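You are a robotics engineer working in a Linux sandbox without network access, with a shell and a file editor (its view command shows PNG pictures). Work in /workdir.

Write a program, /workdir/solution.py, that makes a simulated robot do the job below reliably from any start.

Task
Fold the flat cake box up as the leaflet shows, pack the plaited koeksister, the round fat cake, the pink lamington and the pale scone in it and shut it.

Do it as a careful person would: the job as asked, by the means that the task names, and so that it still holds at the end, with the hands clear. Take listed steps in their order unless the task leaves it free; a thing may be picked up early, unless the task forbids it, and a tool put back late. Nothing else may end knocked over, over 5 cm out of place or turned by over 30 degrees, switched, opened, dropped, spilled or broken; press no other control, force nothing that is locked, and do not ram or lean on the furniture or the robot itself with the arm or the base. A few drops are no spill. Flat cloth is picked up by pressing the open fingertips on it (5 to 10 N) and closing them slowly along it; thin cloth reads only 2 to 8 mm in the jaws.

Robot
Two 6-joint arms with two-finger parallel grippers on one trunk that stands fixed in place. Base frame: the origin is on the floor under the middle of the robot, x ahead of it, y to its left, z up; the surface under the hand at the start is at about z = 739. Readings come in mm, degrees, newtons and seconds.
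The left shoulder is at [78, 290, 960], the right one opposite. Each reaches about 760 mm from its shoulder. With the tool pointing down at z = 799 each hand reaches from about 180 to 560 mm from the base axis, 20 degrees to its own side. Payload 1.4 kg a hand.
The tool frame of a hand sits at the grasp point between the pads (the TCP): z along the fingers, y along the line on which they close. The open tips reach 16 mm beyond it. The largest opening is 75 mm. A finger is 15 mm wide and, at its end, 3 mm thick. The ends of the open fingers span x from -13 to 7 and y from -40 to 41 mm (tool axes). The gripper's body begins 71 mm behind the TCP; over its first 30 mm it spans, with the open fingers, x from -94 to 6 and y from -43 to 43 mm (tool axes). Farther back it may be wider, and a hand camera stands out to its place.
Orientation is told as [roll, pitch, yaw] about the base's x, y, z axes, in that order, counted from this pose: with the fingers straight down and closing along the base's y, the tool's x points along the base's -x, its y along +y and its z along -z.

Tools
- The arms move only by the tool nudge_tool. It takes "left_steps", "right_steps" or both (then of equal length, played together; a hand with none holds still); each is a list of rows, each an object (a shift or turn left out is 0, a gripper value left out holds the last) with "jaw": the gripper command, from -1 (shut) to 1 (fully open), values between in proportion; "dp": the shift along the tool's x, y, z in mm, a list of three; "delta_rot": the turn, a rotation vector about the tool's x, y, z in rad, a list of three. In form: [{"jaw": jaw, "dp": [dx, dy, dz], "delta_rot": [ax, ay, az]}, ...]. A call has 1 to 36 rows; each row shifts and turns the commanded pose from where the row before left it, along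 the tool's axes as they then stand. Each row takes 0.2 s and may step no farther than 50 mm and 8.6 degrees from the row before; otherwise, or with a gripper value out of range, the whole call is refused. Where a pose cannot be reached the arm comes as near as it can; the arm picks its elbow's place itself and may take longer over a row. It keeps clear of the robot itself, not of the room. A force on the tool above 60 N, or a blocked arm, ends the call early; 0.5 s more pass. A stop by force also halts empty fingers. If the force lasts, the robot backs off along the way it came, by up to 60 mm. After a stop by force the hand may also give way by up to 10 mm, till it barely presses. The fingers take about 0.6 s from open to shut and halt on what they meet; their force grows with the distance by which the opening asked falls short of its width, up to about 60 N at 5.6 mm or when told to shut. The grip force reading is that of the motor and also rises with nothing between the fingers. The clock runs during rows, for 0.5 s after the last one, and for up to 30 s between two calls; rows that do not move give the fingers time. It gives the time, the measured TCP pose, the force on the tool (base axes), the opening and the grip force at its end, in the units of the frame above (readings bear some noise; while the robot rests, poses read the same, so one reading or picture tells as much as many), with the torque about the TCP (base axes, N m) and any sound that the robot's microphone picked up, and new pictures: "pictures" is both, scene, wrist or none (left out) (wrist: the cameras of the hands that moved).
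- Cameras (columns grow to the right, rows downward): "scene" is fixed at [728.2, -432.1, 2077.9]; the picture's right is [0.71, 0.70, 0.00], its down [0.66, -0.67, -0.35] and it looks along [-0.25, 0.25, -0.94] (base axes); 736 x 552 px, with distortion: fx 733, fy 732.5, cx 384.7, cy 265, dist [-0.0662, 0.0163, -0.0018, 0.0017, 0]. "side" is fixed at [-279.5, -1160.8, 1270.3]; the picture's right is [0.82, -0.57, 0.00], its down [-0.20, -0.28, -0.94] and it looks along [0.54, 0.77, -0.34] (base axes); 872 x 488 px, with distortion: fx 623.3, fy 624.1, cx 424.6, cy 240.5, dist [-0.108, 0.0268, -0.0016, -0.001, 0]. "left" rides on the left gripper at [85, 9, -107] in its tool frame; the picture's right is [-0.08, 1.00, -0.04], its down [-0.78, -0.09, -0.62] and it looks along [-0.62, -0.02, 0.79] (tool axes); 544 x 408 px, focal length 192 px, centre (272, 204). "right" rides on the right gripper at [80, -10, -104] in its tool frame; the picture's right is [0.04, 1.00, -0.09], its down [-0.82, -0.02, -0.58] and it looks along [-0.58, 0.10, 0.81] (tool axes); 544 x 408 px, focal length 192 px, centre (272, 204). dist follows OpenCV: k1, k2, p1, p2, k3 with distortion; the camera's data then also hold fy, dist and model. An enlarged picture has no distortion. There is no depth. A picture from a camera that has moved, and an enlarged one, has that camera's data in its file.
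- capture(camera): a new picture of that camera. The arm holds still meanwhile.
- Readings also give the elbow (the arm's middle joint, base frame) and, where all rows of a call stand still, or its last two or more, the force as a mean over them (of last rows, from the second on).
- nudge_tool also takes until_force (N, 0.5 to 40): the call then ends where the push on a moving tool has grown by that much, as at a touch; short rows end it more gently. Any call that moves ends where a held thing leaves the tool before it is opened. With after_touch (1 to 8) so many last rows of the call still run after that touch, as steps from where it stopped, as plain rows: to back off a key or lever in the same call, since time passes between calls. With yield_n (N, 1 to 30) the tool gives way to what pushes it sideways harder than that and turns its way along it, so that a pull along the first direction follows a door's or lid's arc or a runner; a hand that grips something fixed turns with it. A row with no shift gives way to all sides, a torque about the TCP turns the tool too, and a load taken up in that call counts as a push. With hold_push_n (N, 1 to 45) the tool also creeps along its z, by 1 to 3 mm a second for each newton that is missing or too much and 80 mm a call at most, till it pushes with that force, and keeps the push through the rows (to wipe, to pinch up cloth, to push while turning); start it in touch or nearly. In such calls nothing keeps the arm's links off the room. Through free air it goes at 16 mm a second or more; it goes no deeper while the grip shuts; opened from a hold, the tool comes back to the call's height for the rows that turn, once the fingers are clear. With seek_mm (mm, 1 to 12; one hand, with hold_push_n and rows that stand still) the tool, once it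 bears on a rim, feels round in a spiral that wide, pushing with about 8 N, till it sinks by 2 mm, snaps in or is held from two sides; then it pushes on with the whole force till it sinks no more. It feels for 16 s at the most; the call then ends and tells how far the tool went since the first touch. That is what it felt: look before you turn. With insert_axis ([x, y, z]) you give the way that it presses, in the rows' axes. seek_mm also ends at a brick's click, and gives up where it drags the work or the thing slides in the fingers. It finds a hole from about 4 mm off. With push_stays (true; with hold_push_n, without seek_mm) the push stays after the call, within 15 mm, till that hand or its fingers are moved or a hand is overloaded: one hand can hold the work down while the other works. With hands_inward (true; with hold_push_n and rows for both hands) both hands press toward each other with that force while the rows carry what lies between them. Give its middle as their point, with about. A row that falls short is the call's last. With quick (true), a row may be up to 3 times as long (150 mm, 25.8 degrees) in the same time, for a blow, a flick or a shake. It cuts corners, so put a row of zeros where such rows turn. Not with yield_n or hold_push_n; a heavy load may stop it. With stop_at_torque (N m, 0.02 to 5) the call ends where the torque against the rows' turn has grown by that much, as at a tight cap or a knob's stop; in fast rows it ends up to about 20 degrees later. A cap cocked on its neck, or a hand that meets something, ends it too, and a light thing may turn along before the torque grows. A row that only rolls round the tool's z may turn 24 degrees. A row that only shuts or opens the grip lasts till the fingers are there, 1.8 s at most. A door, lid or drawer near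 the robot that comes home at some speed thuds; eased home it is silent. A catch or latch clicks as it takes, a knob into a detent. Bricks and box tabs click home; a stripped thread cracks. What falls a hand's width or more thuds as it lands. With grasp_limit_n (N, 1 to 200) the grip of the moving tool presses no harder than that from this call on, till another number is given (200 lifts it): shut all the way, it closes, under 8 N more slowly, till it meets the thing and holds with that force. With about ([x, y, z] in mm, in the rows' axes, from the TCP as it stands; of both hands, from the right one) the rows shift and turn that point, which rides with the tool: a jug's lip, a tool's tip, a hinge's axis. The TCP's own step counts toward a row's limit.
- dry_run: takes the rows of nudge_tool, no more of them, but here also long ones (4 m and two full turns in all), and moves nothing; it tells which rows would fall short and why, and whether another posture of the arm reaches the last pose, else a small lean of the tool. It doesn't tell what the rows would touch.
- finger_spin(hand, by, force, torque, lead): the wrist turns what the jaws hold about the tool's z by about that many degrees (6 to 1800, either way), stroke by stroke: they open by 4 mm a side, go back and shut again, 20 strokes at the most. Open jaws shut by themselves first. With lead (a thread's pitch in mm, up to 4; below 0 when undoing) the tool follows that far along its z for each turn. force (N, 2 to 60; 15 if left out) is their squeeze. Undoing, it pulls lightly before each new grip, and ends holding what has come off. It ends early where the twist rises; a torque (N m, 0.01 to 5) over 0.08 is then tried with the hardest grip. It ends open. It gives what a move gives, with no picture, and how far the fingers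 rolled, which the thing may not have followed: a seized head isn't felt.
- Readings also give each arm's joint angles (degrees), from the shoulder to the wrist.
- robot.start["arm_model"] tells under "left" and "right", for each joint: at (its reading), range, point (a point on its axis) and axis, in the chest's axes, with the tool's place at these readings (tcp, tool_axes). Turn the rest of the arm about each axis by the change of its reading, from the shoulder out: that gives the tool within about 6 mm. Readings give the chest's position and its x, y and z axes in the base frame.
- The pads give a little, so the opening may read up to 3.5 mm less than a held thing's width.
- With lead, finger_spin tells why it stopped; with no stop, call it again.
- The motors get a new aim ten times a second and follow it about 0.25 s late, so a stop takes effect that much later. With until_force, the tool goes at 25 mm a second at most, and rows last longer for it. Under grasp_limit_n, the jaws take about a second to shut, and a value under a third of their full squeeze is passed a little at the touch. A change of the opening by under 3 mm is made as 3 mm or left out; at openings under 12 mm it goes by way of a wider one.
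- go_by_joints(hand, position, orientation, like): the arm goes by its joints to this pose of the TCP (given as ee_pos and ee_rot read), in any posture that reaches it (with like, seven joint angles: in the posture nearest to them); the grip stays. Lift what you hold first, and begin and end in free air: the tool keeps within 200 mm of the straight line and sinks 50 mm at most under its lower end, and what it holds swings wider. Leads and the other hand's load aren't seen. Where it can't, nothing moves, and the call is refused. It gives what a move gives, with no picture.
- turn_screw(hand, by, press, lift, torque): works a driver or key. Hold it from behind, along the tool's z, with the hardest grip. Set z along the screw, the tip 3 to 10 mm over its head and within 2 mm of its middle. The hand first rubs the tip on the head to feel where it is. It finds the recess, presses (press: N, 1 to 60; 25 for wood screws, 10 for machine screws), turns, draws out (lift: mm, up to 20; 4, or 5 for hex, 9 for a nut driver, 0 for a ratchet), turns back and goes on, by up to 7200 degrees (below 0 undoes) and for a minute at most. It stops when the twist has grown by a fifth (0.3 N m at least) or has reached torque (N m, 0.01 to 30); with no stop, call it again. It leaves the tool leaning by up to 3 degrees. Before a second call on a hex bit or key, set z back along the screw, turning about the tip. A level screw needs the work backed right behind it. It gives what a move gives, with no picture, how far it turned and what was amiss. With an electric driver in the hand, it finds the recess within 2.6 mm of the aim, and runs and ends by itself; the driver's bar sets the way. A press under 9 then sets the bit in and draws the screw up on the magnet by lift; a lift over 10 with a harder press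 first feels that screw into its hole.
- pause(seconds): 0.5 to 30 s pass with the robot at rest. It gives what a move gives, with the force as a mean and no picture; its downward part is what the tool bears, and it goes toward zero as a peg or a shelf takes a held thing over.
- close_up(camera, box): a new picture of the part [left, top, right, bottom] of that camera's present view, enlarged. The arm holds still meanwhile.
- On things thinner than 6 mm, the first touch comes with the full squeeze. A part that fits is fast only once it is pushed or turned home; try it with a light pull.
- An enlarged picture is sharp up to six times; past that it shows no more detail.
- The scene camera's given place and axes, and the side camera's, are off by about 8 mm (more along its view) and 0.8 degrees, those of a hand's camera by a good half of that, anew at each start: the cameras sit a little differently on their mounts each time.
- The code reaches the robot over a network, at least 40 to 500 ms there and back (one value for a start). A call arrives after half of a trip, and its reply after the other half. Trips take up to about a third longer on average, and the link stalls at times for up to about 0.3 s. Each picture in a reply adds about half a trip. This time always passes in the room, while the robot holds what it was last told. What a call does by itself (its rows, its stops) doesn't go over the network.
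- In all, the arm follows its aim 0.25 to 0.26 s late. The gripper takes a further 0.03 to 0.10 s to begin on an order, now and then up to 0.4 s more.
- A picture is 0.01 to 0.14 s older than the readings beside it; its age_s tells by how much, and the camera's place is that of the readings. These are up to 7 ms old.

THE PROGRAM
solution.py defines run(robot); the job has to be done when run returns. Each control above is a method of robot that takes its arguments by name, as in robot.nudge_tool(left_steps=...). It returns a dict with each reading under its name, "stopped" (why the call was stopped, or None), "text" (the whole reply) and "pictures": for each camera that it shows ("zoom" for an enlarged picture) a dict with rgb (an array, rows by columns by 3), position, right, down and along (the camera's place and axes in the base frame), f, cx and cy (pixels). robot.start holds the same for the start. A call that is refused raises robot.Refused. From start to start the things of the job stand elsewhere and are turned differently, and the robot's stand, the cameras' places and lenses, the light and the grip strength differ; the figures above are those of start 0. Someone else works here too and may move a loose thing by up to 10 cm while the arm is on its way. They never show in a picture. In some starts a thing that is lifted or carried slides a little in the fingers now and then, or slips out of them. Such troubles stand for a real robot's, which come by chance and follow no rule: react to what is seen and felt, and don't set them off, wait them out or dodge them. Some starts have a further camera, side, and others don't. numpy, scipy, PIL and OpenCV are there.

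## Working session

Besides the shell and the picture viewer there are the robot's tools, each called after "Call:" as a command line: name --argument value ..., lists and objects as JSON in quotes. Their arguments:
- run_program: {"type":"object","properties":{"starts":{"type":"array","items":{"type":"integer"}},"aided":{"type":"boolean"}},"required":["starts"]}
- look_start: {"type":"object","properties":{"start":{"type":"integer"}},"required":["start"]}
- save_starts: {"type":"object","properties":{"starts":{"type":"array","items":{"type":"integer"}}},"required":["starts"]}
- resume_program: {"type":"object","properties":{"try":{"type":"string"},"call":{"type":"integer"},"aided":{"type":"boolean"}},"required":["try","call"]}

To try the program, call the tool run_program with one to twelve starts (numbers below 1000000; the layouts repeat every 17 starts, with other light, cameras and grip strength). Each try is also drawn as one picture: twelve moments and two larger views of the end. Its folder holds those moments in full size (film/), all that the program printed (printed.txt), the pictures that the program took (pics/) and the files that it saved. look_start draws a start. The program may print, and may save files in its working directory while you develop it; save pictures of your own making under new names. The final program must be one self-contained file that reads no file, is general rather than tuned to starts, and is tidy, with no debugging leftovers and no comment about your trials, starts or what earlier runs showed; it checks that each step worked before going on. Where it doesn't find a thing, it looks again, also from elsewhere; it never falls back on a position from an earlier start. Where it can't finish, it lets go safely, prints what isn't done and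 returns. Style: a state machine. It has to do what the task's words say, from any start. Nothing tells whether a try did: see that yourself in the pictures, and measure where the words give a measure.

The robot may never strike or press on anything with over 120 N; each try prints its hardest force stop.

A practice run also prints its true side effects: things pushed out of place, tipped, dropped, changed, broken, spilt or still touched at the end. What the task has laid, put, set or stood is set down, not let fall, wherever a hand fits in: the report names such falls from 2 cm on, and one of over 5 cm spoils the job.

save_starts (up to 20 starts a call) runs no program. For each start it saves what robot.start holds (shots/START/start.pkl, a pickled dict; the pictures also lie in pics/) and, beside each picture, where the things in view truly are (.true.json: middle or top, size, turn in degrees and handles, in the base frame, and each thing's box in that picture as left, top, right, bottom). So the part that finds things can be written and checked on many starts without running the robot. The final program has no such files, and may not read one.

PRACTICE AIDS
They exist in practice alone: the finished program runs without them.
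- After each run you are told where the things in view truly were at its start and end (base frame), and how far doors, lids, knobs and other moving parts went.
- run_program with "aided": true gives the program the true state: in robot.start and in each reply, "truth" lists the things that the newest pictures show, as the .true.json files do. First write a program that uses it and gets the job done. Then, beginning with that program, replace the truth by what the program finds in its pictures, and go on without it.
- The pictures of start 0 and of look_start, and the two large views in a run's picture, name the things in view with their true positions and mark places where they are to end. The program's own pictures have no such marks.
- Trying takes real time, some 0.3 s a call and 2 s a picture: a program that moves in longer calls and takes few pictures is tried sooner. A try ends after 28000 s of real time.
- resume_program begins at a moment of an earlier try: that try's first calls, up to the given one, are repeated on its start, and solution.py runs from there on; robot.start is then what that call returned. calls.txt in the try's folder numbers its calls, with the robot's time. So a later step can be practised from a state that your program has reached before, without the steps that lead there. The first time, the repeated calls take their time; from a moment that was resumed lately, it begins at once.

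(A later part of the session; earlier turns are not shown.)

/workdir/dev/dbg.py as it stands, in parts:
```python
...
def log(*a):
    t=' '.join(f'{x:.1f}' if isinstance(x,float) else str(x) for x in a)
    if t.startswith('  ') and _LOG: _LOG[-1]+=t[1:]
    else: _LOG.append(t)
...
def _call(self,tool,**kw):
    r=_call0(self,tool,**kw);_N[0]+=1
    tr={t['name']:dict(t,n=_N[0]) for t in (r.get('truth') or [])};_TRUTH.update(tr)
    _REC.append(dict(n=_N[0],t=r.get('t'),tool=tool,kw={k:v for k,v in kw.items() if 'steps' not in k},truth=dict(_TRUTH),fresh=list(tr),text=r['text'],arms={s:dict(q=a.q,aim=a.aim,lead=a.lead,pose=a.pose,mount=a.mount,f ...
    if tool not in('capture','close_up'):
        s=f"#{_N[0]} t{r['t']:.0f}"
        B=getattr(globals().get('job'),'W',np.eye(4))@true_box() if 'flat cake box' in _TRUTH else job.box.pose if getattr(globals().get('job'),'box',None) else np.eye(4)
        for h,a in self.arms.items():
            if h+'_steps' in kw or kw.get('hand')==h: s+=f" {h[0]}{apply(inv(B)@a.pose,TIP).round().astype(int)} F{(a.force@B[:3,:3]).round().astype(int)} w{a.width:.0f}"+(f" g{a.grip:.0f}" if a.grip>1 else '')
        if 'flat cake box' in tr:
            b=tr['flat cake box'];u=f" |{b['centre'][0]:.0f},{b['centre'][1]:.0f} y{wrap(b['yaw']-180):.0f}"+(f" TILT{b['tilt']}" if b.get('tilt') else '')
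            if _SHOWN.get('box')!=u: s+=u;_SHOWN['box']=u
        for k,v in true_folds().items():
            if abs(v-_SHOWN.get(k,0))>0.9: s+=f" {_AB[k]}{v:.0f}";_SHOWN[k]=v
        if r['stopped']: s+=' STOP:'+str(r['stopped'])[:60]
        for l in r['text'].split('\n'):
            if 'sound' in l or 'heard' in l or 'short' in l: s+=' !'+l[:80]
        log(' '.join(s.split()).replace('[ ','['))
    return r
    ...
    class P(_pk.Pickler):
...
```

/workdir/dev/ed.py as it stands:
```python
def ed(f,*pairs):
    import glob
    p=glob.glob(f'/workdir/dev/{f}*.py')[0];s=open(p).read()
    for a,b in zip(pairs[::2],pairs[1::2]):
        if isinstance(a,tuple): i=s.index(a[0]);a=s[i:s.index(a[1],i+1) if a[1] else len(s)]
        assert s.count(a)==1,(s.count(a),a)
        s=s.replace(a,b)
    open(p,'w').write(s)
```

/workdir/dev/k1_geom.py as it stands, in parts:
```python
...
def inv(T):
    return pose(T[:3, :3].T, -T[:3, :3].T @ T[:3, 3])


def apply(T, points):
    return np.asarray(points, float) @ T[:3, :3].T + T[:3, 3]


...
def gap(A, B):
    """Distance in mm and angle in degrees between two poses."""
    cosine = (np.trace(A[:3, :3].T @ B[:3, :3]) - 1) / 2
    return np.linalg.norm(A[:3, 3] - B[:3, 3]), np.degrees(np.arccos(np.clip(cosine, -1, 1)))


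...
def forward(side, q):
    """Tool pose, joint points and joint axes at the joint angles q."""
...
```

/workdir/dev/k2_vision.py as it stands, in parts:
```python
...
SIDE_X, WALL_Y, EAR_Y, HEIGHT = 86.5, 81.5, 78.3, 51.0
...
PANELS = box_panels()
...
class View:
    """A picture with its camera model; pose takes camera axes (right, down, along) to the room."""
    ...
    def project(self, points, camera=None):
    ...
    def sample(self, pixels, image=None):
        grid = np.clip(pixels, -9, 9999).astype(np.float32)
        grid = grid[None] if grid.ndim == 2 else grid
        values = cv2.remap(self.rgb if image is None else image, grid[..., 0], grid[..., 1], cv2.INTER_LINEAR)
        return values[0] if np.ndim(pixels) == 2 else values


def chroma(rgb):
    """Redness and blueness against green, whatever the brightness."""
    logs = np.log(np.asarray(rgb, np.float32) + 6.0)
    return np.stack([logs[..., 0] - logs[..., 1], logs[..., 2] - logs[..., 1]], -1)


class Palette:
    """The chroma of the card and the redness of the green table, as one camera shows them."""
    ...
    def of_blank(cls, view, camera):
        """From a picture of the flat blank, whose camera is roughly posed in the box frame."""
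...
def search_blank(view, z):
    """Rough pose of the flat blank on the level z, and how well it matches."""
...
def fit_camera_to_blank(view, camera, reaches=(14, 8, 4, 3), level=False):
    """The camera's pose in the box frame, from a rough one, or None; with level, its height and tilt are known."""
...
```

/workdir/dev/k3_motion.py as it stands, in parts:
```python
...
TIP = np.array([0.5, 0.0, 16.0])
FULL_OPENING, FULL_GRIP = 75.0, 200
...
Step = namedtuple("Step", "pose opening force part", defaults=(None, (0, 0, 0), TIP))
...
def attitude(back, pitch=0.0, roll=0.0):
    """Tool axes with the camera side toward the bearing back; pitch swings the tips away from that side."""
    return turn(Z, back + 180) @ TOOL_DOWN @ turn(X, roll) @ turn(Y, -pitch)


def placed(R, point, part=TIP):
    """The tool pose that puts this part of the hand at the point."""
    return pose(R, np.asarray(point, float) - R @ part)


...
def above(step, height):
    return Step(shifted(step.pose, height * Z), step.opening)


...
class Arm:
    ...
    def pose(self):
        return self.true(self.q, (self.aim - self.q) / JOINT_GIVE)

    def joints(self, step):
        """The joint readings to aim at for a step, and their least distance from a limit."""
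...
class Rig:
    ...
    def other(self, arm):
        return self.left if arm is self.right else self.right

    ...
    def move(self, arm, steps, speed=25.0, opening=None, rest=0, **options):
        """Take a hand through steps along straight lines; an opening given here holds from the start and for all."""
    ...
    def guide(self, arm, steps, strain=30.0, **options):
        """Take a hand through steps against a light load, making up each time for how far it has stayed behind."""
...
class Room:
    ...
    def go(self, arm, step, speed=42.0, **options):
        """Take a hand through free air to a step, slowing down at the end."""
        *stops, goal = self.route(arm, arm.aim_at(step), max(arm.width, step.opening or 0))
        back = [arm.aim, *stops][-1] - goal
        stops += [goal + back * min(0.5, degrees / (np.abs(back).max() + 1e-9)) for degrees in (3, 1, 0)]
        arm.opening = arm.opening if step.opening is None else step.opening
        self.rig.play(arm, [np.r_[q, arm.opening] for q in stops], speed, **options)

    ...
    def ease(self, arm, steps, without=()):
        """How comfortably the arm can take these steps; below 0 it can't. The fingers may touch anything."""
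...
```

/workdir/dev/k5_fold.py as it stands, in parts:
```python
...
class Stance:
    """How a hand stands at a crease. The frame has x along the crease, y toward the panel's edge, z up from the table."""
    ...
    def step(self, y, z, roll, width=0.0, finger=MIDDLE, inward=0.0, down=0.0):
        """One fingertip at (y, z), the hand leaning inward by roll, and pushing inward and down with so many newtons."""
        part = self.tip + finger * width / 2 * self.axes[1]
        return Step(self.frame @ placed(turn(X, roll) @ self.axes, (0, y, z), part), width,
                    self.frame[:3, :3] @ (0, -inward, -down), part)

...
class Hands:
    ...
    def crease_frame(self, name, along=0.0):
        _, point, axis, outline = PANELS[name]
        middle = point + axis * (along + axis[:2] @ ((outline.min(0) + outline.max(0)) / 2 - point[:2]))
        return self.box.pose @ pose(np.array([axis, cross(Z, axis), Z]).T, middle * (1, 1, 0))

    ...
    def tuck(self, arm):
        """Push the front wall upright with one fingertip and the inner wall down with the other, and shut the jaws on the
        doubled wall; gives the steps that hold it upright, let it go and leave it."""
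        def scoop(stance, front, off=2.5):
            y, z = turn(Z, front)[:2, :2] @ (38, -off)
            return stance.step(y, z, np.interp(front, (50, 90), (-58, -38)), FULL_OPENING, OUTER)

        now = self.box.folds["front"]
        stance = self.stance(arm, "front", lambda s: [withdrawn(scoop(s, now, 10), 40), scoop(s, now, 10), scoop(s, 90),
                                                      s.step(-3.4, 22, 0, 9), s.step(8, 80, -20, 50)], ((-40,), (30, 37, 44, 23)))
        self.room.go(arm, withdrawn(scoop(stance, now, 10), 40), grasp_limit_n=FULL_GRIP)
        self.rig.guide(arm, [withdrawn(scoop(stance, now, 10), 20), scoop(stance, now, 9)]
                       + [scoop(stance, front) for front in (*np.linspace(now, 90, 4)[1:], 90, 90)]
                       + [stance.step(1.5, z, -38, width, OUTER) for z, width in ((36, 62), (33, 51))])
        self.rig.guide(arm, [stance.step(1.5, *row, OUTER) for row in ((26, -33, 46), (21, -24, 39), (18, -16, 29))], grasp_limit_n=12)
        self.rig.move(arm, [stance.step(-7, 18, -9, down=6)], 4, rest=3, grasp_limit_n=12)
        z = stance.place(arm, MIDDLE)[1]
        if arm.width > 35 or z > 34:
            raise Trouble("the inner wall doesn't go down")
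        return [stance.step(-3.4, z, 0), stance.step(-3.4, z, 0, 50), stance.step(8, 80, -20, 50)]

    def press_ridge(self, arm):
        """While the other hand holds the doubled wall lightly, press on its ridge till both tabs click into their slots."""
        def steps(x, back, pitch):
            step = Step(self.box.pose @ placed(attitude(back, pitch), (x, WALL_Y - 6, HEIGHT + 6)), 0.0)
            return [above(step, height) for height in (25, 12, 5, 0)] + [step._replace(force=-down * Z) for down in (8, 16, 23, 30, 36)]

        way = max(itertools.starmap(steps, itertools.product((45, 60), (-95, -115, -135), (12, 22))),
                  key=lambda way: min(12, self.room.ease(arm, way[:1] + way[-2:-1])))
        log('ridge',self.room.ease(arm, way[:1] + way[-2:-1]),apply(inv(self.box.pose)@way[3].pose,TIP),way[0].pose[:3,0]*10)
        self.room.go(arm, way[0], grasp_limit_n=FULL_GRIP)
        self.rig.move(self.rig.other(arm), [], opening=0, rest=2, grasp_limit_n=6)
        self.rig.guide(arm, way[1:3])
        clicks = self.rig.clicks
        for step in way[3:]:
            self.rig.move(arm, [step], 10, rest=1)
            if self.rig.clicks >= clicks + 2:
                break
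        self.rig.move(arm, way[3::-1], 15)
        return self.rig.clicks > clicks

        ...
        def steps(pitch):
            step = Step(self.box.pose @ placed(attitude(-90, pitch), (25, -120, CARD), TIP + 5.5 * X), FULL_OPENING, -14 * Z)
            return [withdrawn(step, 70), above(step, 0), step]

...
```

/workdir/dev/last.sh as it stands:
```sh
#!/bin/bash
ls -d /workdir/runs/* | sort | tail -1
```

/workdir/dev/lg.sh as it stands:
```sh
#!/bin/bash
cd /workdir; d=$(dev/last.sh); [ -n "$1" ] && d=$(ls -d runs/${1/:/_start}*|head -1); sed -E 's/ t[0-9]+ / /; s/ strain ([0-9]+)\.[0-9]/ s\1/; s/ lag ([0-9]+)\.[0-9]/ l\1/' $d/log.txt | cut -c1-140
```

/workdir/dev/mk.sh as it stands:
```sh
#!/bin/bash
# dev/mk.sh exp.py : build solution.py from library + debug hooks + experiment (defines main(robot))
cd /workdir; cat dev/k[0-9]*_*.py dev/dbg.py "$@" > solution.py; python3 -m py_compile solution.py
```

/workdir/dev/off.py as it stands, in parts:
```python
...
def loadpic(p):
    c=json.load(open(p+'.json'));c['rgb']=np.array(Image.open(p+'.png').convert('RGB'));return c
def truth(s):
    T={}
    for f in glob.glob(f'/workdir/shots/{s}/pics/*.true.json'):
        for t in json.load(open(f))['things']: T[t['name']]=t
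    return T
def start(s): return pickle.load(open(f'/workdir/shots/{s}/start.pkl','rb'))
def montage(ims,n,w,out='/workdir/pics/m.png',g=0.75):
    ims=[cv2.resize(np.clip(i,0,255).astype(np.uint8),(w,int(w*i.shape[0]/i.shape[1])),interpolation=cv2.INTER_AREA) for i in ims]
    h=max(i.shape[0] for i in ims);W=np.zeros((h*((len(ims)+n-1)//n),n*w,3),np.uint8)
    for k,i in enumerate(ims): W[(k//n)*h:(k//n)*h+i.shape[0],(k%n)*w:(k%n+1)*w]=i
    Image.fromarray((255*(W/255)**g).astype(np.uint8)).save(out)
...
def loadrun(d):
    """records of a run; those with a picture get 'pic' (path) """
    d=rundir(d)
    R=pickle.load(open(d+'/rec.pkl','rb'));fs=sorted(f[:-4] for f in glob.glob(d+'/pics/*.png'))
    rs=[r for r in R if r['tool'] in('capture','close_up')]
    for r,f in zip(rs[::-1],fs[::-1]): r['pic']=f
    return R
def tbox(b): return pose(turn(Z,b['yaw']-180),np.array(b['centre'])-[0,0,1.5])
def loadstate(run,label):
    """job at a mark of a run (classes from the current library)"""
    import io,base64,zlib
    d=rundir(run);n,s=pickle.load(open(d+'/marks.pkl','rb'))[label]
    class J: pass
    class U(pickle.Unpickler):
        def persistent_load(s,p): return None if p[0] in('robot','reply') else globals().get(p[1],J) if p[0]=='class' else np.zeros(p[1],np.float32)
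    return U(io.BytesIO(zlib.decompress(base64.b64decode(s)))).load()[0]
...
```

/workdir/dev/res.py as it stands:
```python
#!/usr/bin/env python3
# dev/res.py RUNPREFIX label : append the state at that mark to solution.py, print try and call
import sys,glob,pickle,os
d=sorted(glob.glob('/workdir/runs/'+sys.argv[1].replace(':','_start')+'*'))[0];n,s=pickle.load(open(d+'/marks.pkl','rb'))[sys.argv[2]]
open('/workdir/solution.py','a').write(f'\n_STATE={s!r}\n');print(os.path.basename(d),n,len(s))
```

```bash
cd /workdir; dev/lg.sh 054:9 | sed -n '16,200p'; cat > /tmp/a.py <<'E'
exec(open('/workdir/dev/off.py').read())
for r in loadrun('054:9'):
    if 'out of reach' in r['text']: print(r['n'],[l for l in r['text'].split('\n') if 'out of reach' in l][0][:400],r['arms']['left']['q'],r['arms']['right']['q'])
E
python3 /tmp/a.py; ls runs/054_start9/film
```

```text
#352 l[-35 95 58] F[-2 1 2] w75 s1 l2
#353 l[-34 83 59] F[0 2 -2] w75 F52 s6 l4
#354 l[-35 73 60] F[-3 6 -1] w75 F64 s10 l4
#355 l[-35 63 58] F[-3 6 -1] w75 F76 s15 l6
#356 l[-35 58 62] F[1 1 0] w75 |403,-129 y-2 TILT1 F84 s14 l0
#357 l[-35 58 62] F[-2 4 0] w75 s15 l0
#358 l[-35 60 57] F[0 2 2] w62 g1 |403,-129 y-2 F90 s14 l1
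#359 l[-34 64 52] F[-1 2 3] w51 g1 |402,-129 y-2 s12 l2
#360 l[-33 65 44] F[-2 5 3] w46 |402,-130 y-2 I89 s10 l4
#361 l[-32 67 35] F[-1 3 3] w38 g1 T10 I112 s10 l4
#362 l[-31 70 27] F[0 2 4] w28 g2 T13 I130 nFE90 s10 l4
#363 l[-30 73 26] F[-1 1 7] w17 g9 T32 I129
#364 r[25 -147 70] F[-6 2 -1] w75 T38 I128
#365 l[-30 79 22] F[-2 3 0] w8 g31 |397,-126 y-2 T57 I122 nS88
#366 l[-31 78 22] F[-5 7 1] w8 g31 |396,-128 y-3 TILT1 s5 l1
#367 l[-31 79 22] F[-5 7 0] w8 g31 |397,-129 y-3 TILT1 B-1 s6 l0
ridge -0.8 [60.  75.5 57. ] [-1.1 -9.2 -3.7]
#368 r[64 78 82] F[-2 -2 0] w0 g41
#369 l[-31 78 22] F[0 1 0] w8 g30
#370 r[63 77 66] F[5 3 2] w0 g41 T58 s2 l1
#371 r[64 76 59] F[5 2 1] w0 g41 s2 l0
#372 r[64 78 57] F[0 -1 0] w0 g41 I122
#373 r[64 77 54] F[0 0 8] w0 g41 |395,-130 y-3 TILT1
#374 r[64 77 54] F[2 1 16] w0 g42
#375 r[64 78 54] F[1 1 20] w0 g41 !right hand out of reach, approached as far as the arm can: row 3 (row 3: the arm
TROUBLE the right arm stopped: out of reach
== fold_front2 375 cpu 1.4
#376 l[-48 79 66] F[0 1 -1] w75 |395,-129 y-3 I88 !left hand out of reach, approached as far as the arm can: row 9 (row 9: the arm
TROUBLE the left arm stopped: out of reach
== fold_front3 376 cpu 1.4
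#377 l[-63 78 98] F[0 1 -2] w75 !left hand out of reach, approached as far as the arm can: row 8 (row 8: the arm
TROUBLE the left arm stopped: out of reach
== fold_front4 377 cpu 1.4
== end 377 cpu 1.4
375 right hand out of reach, approached as far as the arm can: row 3 (row 3: the arm would meet the other arm; short by 5.0 mm and 1.0 degrees) [-53.91  42.35  94.52  22.7  -22.46 -46.58] [ 27.91  45.44  80.84  42.07 -19.23 -53.56]
376 left hand out of reach, approached as far as the arm can: row 9 (row 9: the arm would meet the other arm; short by 9.0 mm and 0.0 degrees) [-55.5   35.68  94.8   30.17 -22.84 -48.21] [ 27.9   45.45  80.93  42.01 -19.27 -53.49]
377 left hand out of reach, approached as far as the arm can: row 8 (row 8: the arm would meet the other arm; short by 12.0 mm and 0.0 degrees) [-57.43  30.89  94.52  35.79 -23.95 -50.36] [ 27.92  45.46  80.92  42.02 -19.27 -53.48]
00_681s.png
01_681s.png
02_681s.png
03_718s.png
04_718s.png
05_718s.png
06_718s.png
07_718s.png
08_718s.png
09_744s.png
10_744s.png
11_744s.png
```

```bash
cd /workdir; cat > /tmp/a.py <<'E'
exec(open('/workdir/dev/off.py').read())
import re
for r in loadrun('054:9'):
    if 367<=r['n']<=376:
        T=r['truth'];print(r['n'],re.findall(r'left_grasp_force: (\S+)',r['text']),r['arms']['left']['width'],r['arms']['left']['force'],[(T['flat cake box'+k].get('now'),T['flat cake box'+k]['centre']) for k in('',' front wall',' wall top',' inner wall')])
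print([l for l in r['text'].split('\n')][:3])
E
python3 /tmp/a.py; python3 -c "
from PIL import Image
i=Image.open('/workdir/runs/054_start9/film.png');print(i.size);w,h=i.size;i.crop((0,int(h*.55),w,h)).save('/workdir/pics/m.png')"
```

```text
367 ['31.1'] 8.2 [-5.   7.3  0.5] [(None, [397.0, -129.0, 741.0]), (90.6, [401.0, -48.0, 766.0]), (57.2, [401.0, -51.0, 794.0]), (122.0, [401.0, -54.0, 770.0])]
368 ['30.3'] 8.2 [-1.1  1.  -0.1] [(None, [397.0, -129.0, 741.0]), (90.6, [401.0, -48.0, 766.0]), (57.5, [401.0, -51.0, 794.0]), (121.8, [401.0, -54.0, 770.0])]
369 ['30.4'] 8.2 [ 0.2  1.3 -0.4] [(None, [397.0, -129.0, 741.0]), (90.6, [401.0, -48.0, 766.0]), (57.5, [401.0, -51.0, 794.0]), (121.8, [401.0, -54.0, 770.0])]
370 ['30.5'] 8.2 [-1.3  1.3 -0.1] [(None, [397.0, -129.0, 741.0]), (90.6, [401.0, -48.0, 766.0]), (57.6, [401.0, -51.0, 794.0]), (121.7, [401.0, -54.0, 770.0])]
371 ['30.6'] 8.2 [-0.3  0.7 -0.9] [(None, [397.0, -129.0, 741.0]), (90.6, [401.0, -48.0, 766.0]), (57.7, [401.0, -51.0, 794.0]), (121.7, [401.0, -54.0, 770.0])]
372 ['30.9'] 8.2 [-0.6  2.2 -0.2] [(None, [397.0, -129.0, 741.0]), (90.6, [401.0, -48.0, 766.0]), (57.7, [401.0, -51.0, 794.0]), (121.6, [401.0, -54.0, 770.0])]
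373 ['30.5'] 8.2 [-0.9 -0.1 -1. ] [(None, [395.0, -130.0, 741.0]), (90.6, [399.0, -49.0, 766.0]), (57.8, [400.0, -52.0, 793.0]), (121.5, [399.0, -55.0, 769.0])]
374 ['30.7'] 8.2 [ 0.6  0.2 -1.1] [(None, [395.0, -130.0, 741.0]), (90.5, [399.0, -49.0, 766.0]), (58.2, [400.0, -52.0, 793.0]), (121.1, [399.0, -55.0, 769.0])]
375 ['30.8'] 8.2 [ 0.2  1.  -1.9] [(None, [395.0, -130.0, 741.0]), (90.5, [399.0, -49.0, 766.0]), (58.4, [400.0, -52.0, 793.0]), (121.0, [399.0, -55.0, 769.0])]
376 ['0.1'] 74.7 [ 0.4  0.6 -1. ] [(None, [395.0, -129.0, 738.0]), (90.4, [399.0, -48.0, 764.0]), (57.9, [399.0, -51.0, 791.0]), (88.1, [398.0, -68.0, 772.0])]
['t: 744.0', 'left_ee_pos: [328.0, -51.7, 857.5]', 'left_ee_rot: [-0.2, -30.1, -3.0]']
(1280, 1000)
```

```bash
cd /workdir; cat > /tmp/a.py <<'E'
exec(open('/workdir/dev/off.py').read())
j=loadstate('054:9','fold_front2');L,R=j.left,j.right;B=j.box.pose
for lx,lp in((-40,30),(-50,30),(-50,37),(-50,44)):
    s=Stance(j.hands.crease_frame('front',lx),180,lp);L.q=L.aim=L.joints(s.step(-3.4,22,0))[0]
    out=[]
    for x,back,pitch,roll in itertools.product((45,60),(-70,-95,-120),(12,22,30),(-15,0,15)):
        st=Step(B@placed(attitude(back,pitch,roll),(x,75.5,57)),0.0)
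        out.append((round(j.room.ease(R,[st,st._replace(force=-30*Z)],PANELS)),x,back,pitch,roll,round(gap(forward('right',R.joints(st)[0])[0],forward('right',R.joints(st._replace(force=-30*Z))[0])[0])[0])))
    print(lx,lp,sorted(out)[::-1][:6],max(o for o in out if o[4]==0))
E
python3 /tmp/a.py
```

```text
-40 30 [(24, 60, -95, 30, -15, 123), (21, 60, -95, 22, -15, 113), (19, 60, -120, 12, -15, 111), (11, 60, -120, 22, -15, 125), (11, 45, -95, 12, -15, 103), (10, 45, -95, 22, -15, 109)] (7, 60, -70, 30, 0, 126)
-50 30 [(31, 60, -95, 30, -15, 123), (23, 60, -120, 12, -15, 111), (21, 60, -95, 22, -15, 113), (19, 60, -120, 22, -15, 125), (19, 45, -95, 30, -15, 119), (19, 45, -95, 22, -15, 109)] (16, 60, -70, 30, 0, 126)
-50 37 [(31, 60, -95, 30, -15, 123), (28, 60, -70, 30, 0, 126), (28, 60, -120, 22, -15, 125), (28, 45, -95, 30, -15, 119), (25, 45, -95, 22, -15, 109), (23, 60, -70, 22, 0, 120)] (28, 60, -70, 30, 0, 126)
-50 44 [(39, 60, -120, 22, -15, 125), (34, 45, -95, 30, -15, 119), (33, 60, -70, 30, 0, 126), (33, 60, -120, 30, -15, 142), (31, 60, -70, 22, 0, 120), (31, 60, -95, 30, -15, 123)] (33, 60, -70, 30, 0, 126)
```

```bash
cd /workdir; cat > /tmp/e.py <<'E'
exec(open('/workdir/dev/ed.py').read())
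ed('k5','((-40,), (30, 37, 44, 23))','((-50,), (37, 44, 30))',
('        def steps(x, back, pitch):','        self.rig.guide(arm, way[1:3])'),'''        def steps(pitch, back, x):
            step = Step(self.box.pose @ placed(attitude(back, pitch, -15), (x, WALL_Y - 6, HEIGHT + 6)), 0.0)
            return [above(step, height) for height in (25, 12, 5, 0)] + [step._replace(force=-down * Z) for down in (8, 15, 21, 26, 30)]

        way = max(itertools.starmap(steps, itertools.product((12, 22, 30), (-95, -120), (45, 60))),
                  key=lambda way: min(22, self.room.ease(arm, way[::8], PANELS)))
        log('ridge',self.room.ease(arm, way[::8], PANELS),apply(inv(self.box.pose)@way[3].pose,TIP),way[0].pose[:3,0]*10)
        self.room.go(arm, way[0], grasp_limit_n=FULL_GRIP)
        self.rig.move(self.rig.other(arm), [], opening=14, rest=2)
        self.rig.move(self.rig.other(arm), [], opening=0, rest=4, grasp_limit_n=5)
''')
ed('dbg','''            if h+'_steps' in kw or''','''            if h+'_steps' not in kw and a.grip>2 and a.width>3: s+=f" ({h[0]} w{a.width:.0f} g{a.grip:.0f})"
            if h+'_steps' in kw or''')
E
python3 /tmp/e.py; dev/mk.sh dev/x5.py; python3 dev/res.py 051:9 fold_front1; python3 dev/fake.py 9; grep -c . /tmp/fake/log.txt; grep -m2 -E 'ridge|stance' /tmp/fake/log.txt; dev/mk.sh dev/x5.py; python3 dev/res.py 049:9 fold_front1
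```

```text
051_start9 347 17124
gave up fold_front
430
stance front 2.4 [-50.   81.5   0. ] [-8.7  0.  -5. ]
ridge 33.4 [60.  75.5 57. ] [-5.7 -7.4 -3.6]
049_start9 338 15468
```

Call:
resume_program --try "049_start9" --call 338 --aided true

```text
start 9: the program ran to its end; ended at 1034 s after 192 calls; force stops 0; side effects: none; picture: runs/055_start9/film.png
truly, at the start (base frame, mm): flat cake box middle [323.0, -163.0, 738.0], turned 175.0 degrees; plaited koeksister middle [558.0, 93.0, 752.0], turned 124.0 degrees; flat cake box inside top [323.0, -165.0, 740.0], turned 175.0 degrees; round fat cake middle [331.0, 75.0, 754.0], turned -180.0 degrees; pink lamington middle [393.0, 84.0, 755.0], turned 104.0 degrees; pale scone middle [469.0, 88.0, 754.0], turned 149.0 degrees; flat cake box left side middle [434.0, -174.0, 738.0], turned to 0.0 degrees (shut 90.0, open 0.0); flat cake box front wall middle [333.0, -56.0, 738.0], turned to -0.0 degrees (shut 90.0, open 0.0); flat cake box back wall middle [313.0, -270.0, 738.0], turned to -0.0 degrees (shut 90.0, open 0.0); flat cake box left front ear middle [444.0, -67.0, 738.0], turned to -0.0 degrees (shut 90.0, open 0.0); flat cake box left back ear middle [424.0, -280.0, 738.0], turned to 0.0 degrees (shut 90.0, open 0.0); flat cake box wall top middle [336.0, -28.0, 738.0], turned to -0.0 degrees (shut 90.0, open 0.0); flat cake box right side middle [211.0, -153.0, 738.0], turned to 0.0 degrees (shut 90.0, open 0.0); flat cake box inner wall middle [338.0, 1.0, 738.0], turned to -0.0 degrees (shut 90.0, open 0.0); flat cake box right front ear middle [221.0, -46.0, 738.0], turned to -0.0 degrees (shut 90.0, open 0.0); flat cake box right back ear middle [201.0, -259.0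, 738.0], turned to 0.0 degrees (shut 90.0, open 0.0)
truly, at the end (base frame, mm): flat cake box middle [386.0, -130.0, 738.0], turned 174.0 degrees; plaited koeksister middle [558.0, 93.0, 752.0], turned 124.0 degrees; flat cake box inside top [386.0, -132.0, 740.0], turned 174.0 degrees; round fat cake middle [331.0, 75.0, 754.0], turned -180.0 degrees; pink lamington middle [393.0, 84.0, 755.0], turned 104.0 degrees; pale scone middle [469.0, 88.0, 754.0], turned 149.0 degrees; enamel cake tray middle [448.0, 88.0, 743.0], turned 86.0 degrees; flat cake box left front ear middle [451.0, -58.0, 763.0], turned to 89.6 degrees (shut 90.0, open 0.0); flat cake box wall top middle [394.0, -52.0, 790.0], turned to 76.1 degrees (shut 90.0, open 0.0); flat cake box front wall middle [395.0, -49.0, 764.0], turned to 89.6 degrees (shut 90.0, open 0.0); flat cake box right lid wing middle [284.0, -308.0, 817.0], turned to 91.2 degrees (shut 90.0, open 0.0); flat cake box inner wall middle [394.0, -56.0, 766.0], turned to 102.8 degrees (shut 90.0, open 0.0); flat cake box right back ear middle [319.0, -202.0, 764.0], turned to 88.0 degrees (shut 90.0, open 0.0); flat cake box right front ear middle [337.0, -46.0, 764.0], turned to 89.6 degrees (shut 90.0, open 0.0); flat cake box right side middle [299.0, -121.0, 764.0], turned to 89.0 degrees (shut 90.0, open 0.0); flat cake box lid middle [364.0, -324.0, 798.0], turned to -0.3 degrees (shut 90.0, open 0.0)
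truly, parts that move: flat cake box left side turns from 90 (shut) to 0 (open) degrees: 0 at the start, 0 to 91.6 on the way, 91.5 at the end; flat cake box front wall turns from 90 (shut) to 0 (open) degrees: -0 at the start, -0 to 90.6 on the way, 89.6 at the end; flat cake box back wall turns from 90 (shut) to 0 (open) degrees: -0 at the start, -1 to 27.8 on the way, 27.8 at the end; flat cake box left front ear turns from 90 (shut) to 0 (open) degrees: -0 at the start, -0 to 90 on the way, 89.6 at the end; flat cake box left back ear turns from 90 (shut) to 0 (open) degrees: 0 at the start, 0 to 89.1 on the way, 89 at the end; flat cake box wall top turns from 90 (shut) to 0 (open) degrees: -0 at the start, -0 to 81.7 on the way, 76.1 at the end; flat cake box right side turns from 90 (shut) to 0 (open) degrees: 0 at the start, 0 to 89 on the way, 89 at the end; flat cake box inner wall turns from 90 (shut) to 0 (open) degrees: -0 at the start, -0 to 130.5 on the way, 102.8 at the end
pack trouble: the round cake isn't where it was
pack trouble: the round cake isn't where it was
pack trouble: the round cake isn't where it was
gave up pack
```

```bash
cd /workdir; dev/lg.sh 055:9 | sed -n '32,46p'; dev/lg.sh 055:9 | awk '/^== fold_front /{f=1} f' | awk '/^#/{for(i=2;i<=NF;i++) if($i~/^(nW|fW|Fl|B|L|T)-?[0-9]+$/||$i~/^\|/||$i~/^y-?[0-9]/||$i~/TILT/||$i~/STOP/) printf "%s ",$i; next} /^stance/{printf "[%s] ",$(NF>0?4:4); next} {print}'
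```

```text
ridge 26.6 [60.  75.5 57. ] [-2.3 -8.4 -4.8]
#368 (l w8 g27) r[63 77 81] F[-3 -2 0] w0 g43 I122
#369 l[-41 76 24] F[-3 5 0] w12 g4 |397,-130 y-3 TILT1 T47 I124
#370 l[-41 76 24] F[-1 1 0] w12 g4
#371 (l w12 g4) r[63 77 65] F[3 0 1] w0 g42 s2 l1
#372 (l w12 g5) r[63 76 60] F[-8 -3 0] w0 g42 s2 l1
#373 (l w12 g4) r[64 78 56] F[3 1 0] w0 g42 |397,-131 y-3 TILT1
#374 (l w12 g4) r[64 78 55] F[-2 -1 7] w0 g42
#375 (l w10 g6) r[63 78 57] F[2 1 14] w0 g42 |397,-131 y-2 T56 I121
#376 (l w9 g4) r[64 78 57] F[0 0 19] w0 g42 T58 I120
#377 (l w9 g4) r[60 79 55] F[0 0 24] w0 g42 |398,-131 y-2 T67 I113
#378 (l w10 g6) r[60 78 53] F[0 -1 28] w0 g43 T82 I99 !heard: click, click
#379 (l w10 g5) r[63 77 86] F[2 1 -1] w0 g42
#380 l[-41 92 83] F[3 -4 -1] w50 F90 T80
#381 r[-109 -274 279] F[4 -1 3] w75
== fold_front 385 cpu 1.8
[14.0] |398,-132 y-2 fW8 |398,-131 y-2 fW48 |397,-131 y-3 fW45 fW21 == fold_wings1 396 cpu 2.2
[14.0] |397,-130 y-3 fW80 |391,-126 y-6 fW62 |391,-125 y-6 fW36 == fold_wings2 406 cpu 2.6
[14.0] |392,-125 y-6 fW51 fW87 fW149 fW158 fW89 == fold_wings3 417 cpu 2.9
[14.0] fW118 |393,-125 y-6 fW145 fW166 |393,-124 y-6 fW99 == fold_wings4 428 cpu 3.3
[-0.6] |391,-124 y-6 nW2 nW7 nW50 nW24 == fold_wings5 440 cpu 3.9
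[-0.1] |389,-123 y-6 nW88 |389,-124 y-6 nW48 == fold_wings6 450 cpu 4.4
[7.0] |387,-123 y-6 nW53 nW76 nW89 nW144 nW162 |386,-124 y-6 nW91 == fold_wings7 462 cpu 4.9
== fold_wings 462 cpu 4.9
[[] |386,-127 y-6 Fl8 Fl55 Fl28 == raise_back1 473 cpu 5.3
[[] |386,-130 y-6 Fl106 Fl151 Fl83 == raise_back2 483 cpu 5.7
[[] |386,-129 y-6 |386,-128 y-6 [[] Fl111 Fl66 |386,-129 y-6 TILT1 B14 L9 Fl50 |386,-130 y-6 TILT2 B40 L12 Fl52 |386,-130 y-6 TILT1 B68 T79 B70 L10 |386,-130 y-6 B39 L2 Fl56 T78 B28 L-0 Fl66 T76 == raise_back3 505 cpu 6.3
== raise_back 505 cpu 6.3
tray 7.8
cakes l[390.  70.][55. 36.]e1.9 k[ 325. -214.][55. 32.]e3.1 k[394. -69.][170.  24.]e4.0 k[331.  58.][47. 37.]e2.3 k[ 439. -231.][62. 24.]e1.
plan round cake 20 12 56.4
cakes l[409.  78.][47.  3.]e5.0 shift None
TROUBLE the round cake isn't where it was
== pack1 510 cpu 7.9
tray 7.4
cakes l[390.  70.][56. 36.]e2.2 k[ 322. -212.][42. 33.]e2.8 k[393. -69.][170.  24.]e4.0 k[331.  57.][48. 38.]e2.4 r[469.  71.][50. 50.]e0.9 
plan round cake 20 12 56.4
cakes l[409.  75.][49.  4.]e4.9 shift None
TROUBLE the round cake isn't where it was
== pack2 520 cpu 9.7
tray 7.6
cakes l[390.  70.][55. 36.]e1.9 k[331.  57.][48. 37.]e2.3 k[394. -70.][169.  26.]e4.0 k[ 441. -232.][63. 24.]e2.0 r[469.  71.][51. 51.]e1.1 
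plan round cake 20 12 56.4
cakes l[409.  76.][48.  4.]e4.8 shift None
TROUBLE the round cake isn't where it was
== pack3 530 cpu 11.5
== end 530 cpu 11.5
```

```bash
cd /workdir
cat > /tmp/a.py <<'E'
exec(open('/workdir/dev/off.py').read())
R=[r for r in loadrun('055:9') if 'pic' in r and 505<r['n']<=510];print([(r['n'],r['pic'][-14:]) for r in R])
montage([loadpic(r['pic'])['rgb'] for r in R],2,600)
j=loadstate('055:9','pack1')
for n,c in j.rig.cameras.items(): print(n,c.palette.card,c.palette.table)
E
python3 /tmp/a.py
```

```text
[(508, '/pics/567_zoom'), (510, '/pics/569_left')]
scene [ 0.27 -0.42] -0.15818056
left [ 0.27 -0.33] -0.10837555
right [ 0.31 -0.4 ] -0.15788265
```

View /workdir/pics/m.png

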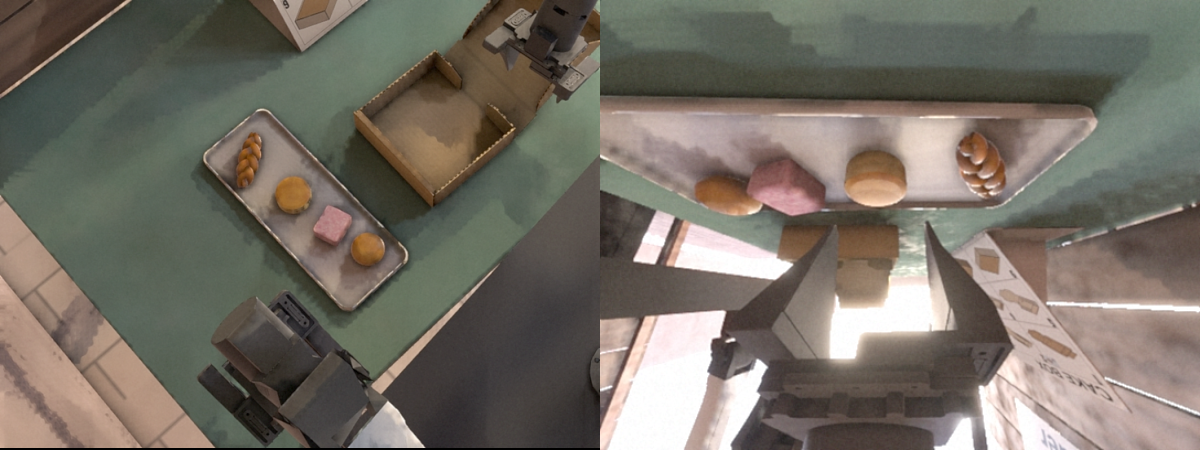

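```bash
cd /workdir; cat > /tmp/a.py <<'E'
exec(open('/workdir/dev/off.py').read())
R=[r for r in loadrun('055:9') if 'pic' in r and 505<r['n']<=510]
j=loadstate('055:9','pack1');ims=[]
for r,n in zip(R,('scene','left')):
    rgb=cv2.GaussianBlur(loadpic(r['pic'])['rgb'].astype(np.float32),(0,0),1);t=chroma(rgb)-j.rig.cameras[n].palette.card
    w=t[...,0]-t[...,1];c=(slice(40,400),slice(230,670)) if n=='scene' else (slice(50,300),slice(60,400))
    ims+=[cv2.applyColorMap(np.clip(128+a[c]*s,0,255).astype(np.uint8),cv2.COLORMAP_JET)[...,::-1] for a,s in((w,128/1.0),(t[...,0],128/0.5))]
montage(ims,4,330,g=1)
for s in range(17):
    T=truth(s);B=tbox(T['flat cake box']);v=View(start(s)['pictures']['scene']);c=inv(search_blank(v,B[2,3])[0])@v.pose
    c2=fit_camera_to_blank(v,c,(8,4,3),level=True);c=c if c2 is None else c2;P=Palette.of_blank(v,c);v.pose=B@c
    o=[]
    for n in('round fat cake','pale scone','plaited koeksister','pink lamington'):
        p=np.array(T[n]['centre'])+np.array([(x,y,10) for x in(-6,0,6) for y in(-6,0,6)]);t=np.median(chroma(v.sample(v.project(p))),0)-P.card;o.append(f'{t[0]:5.2f} {t[0]-t[1]:5.2f}')
    print(f'{s:2d} {P.card[0]:.2f} {P.card[0]-P.card[1]:.2f} |',' |'.join(o))
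E
python3 /tmp/a.py
```

```text
 0 0.15 0.29 |  0.29  0.87 | 0.25  0.58 | 0.34  0.85 | 0.10 -0.14
 1 0.25 0.43 |  0.24  0.75 | 0.30  1.00 | 0.29  0.58 | 0.13 -0.17
 2 0.13 0.39 |  0.21  0.73 | 0.27  0.66 | 0.37  1.23 | 0.13 -0.20
 3 0.16 0.42 |  0.27  0.87 | 0.30  0.96 | 0.36  0.55 | 0.12 -0.25
 4 0.18 0.44 |  0.25  0.84 | 0.27  0.87 | 0.32  0.93 | 0.13 -0.17
 5 0.12 0.41 |  0.30  0.88 | 0.30  0.89 | 0.34  0.67 | 0.14 -0.20
 6 0.16 0.31 |  0.28  0.72 | 0.26  0.80 | 0.26  0.58 | 0.12 -0.21
 7 0.18 0.49 |  0.27  0.71 | 0.27  0.71 | 0.42  0.84 | 0.13 -0.23
 8 0.14 0.39 |  0.29  0.80 | 0.28  0.82 | 0.43  1.09 | 0.14 -0.19
 9 0.27 0.69 |  0.19  0.51 | 0.22  0.73 | 0.26  0.57 | 0.13 -0.25
10 0.12 0.33 |  0.24  0.67 | 0.28  0.90 | 0.34  0.71 | 0.15 -0.11
11 0.10 0.37 |  0.30  0.64 | 0.30  0.75 | 0.37  0.77 | 0.11 -0.16
12 0.27 0.47 |  0.27  0.75 | 0.37  1.16 | 0.37  0.80 | 0.16 -0.18
13 0.06 0.25 |  0.26  0.77 | 0.28  0.82 | 0.35  0.78 | 0.12 -0.16
14 0.14 0.33 |  0.31  0.78 | 0.29  0.64 | 0.33  0.81 | 0.13 -0.20
15 0.22 0.56 |  0.32  0.74 |-0.15 -0.47 | 0.27  0.54 |-0.11 -0.42
16 0.21 0.39 |  0.35  0.68 |-0.18 -0.49 |-0.15 -0.42 | 0.13 -0.20
```

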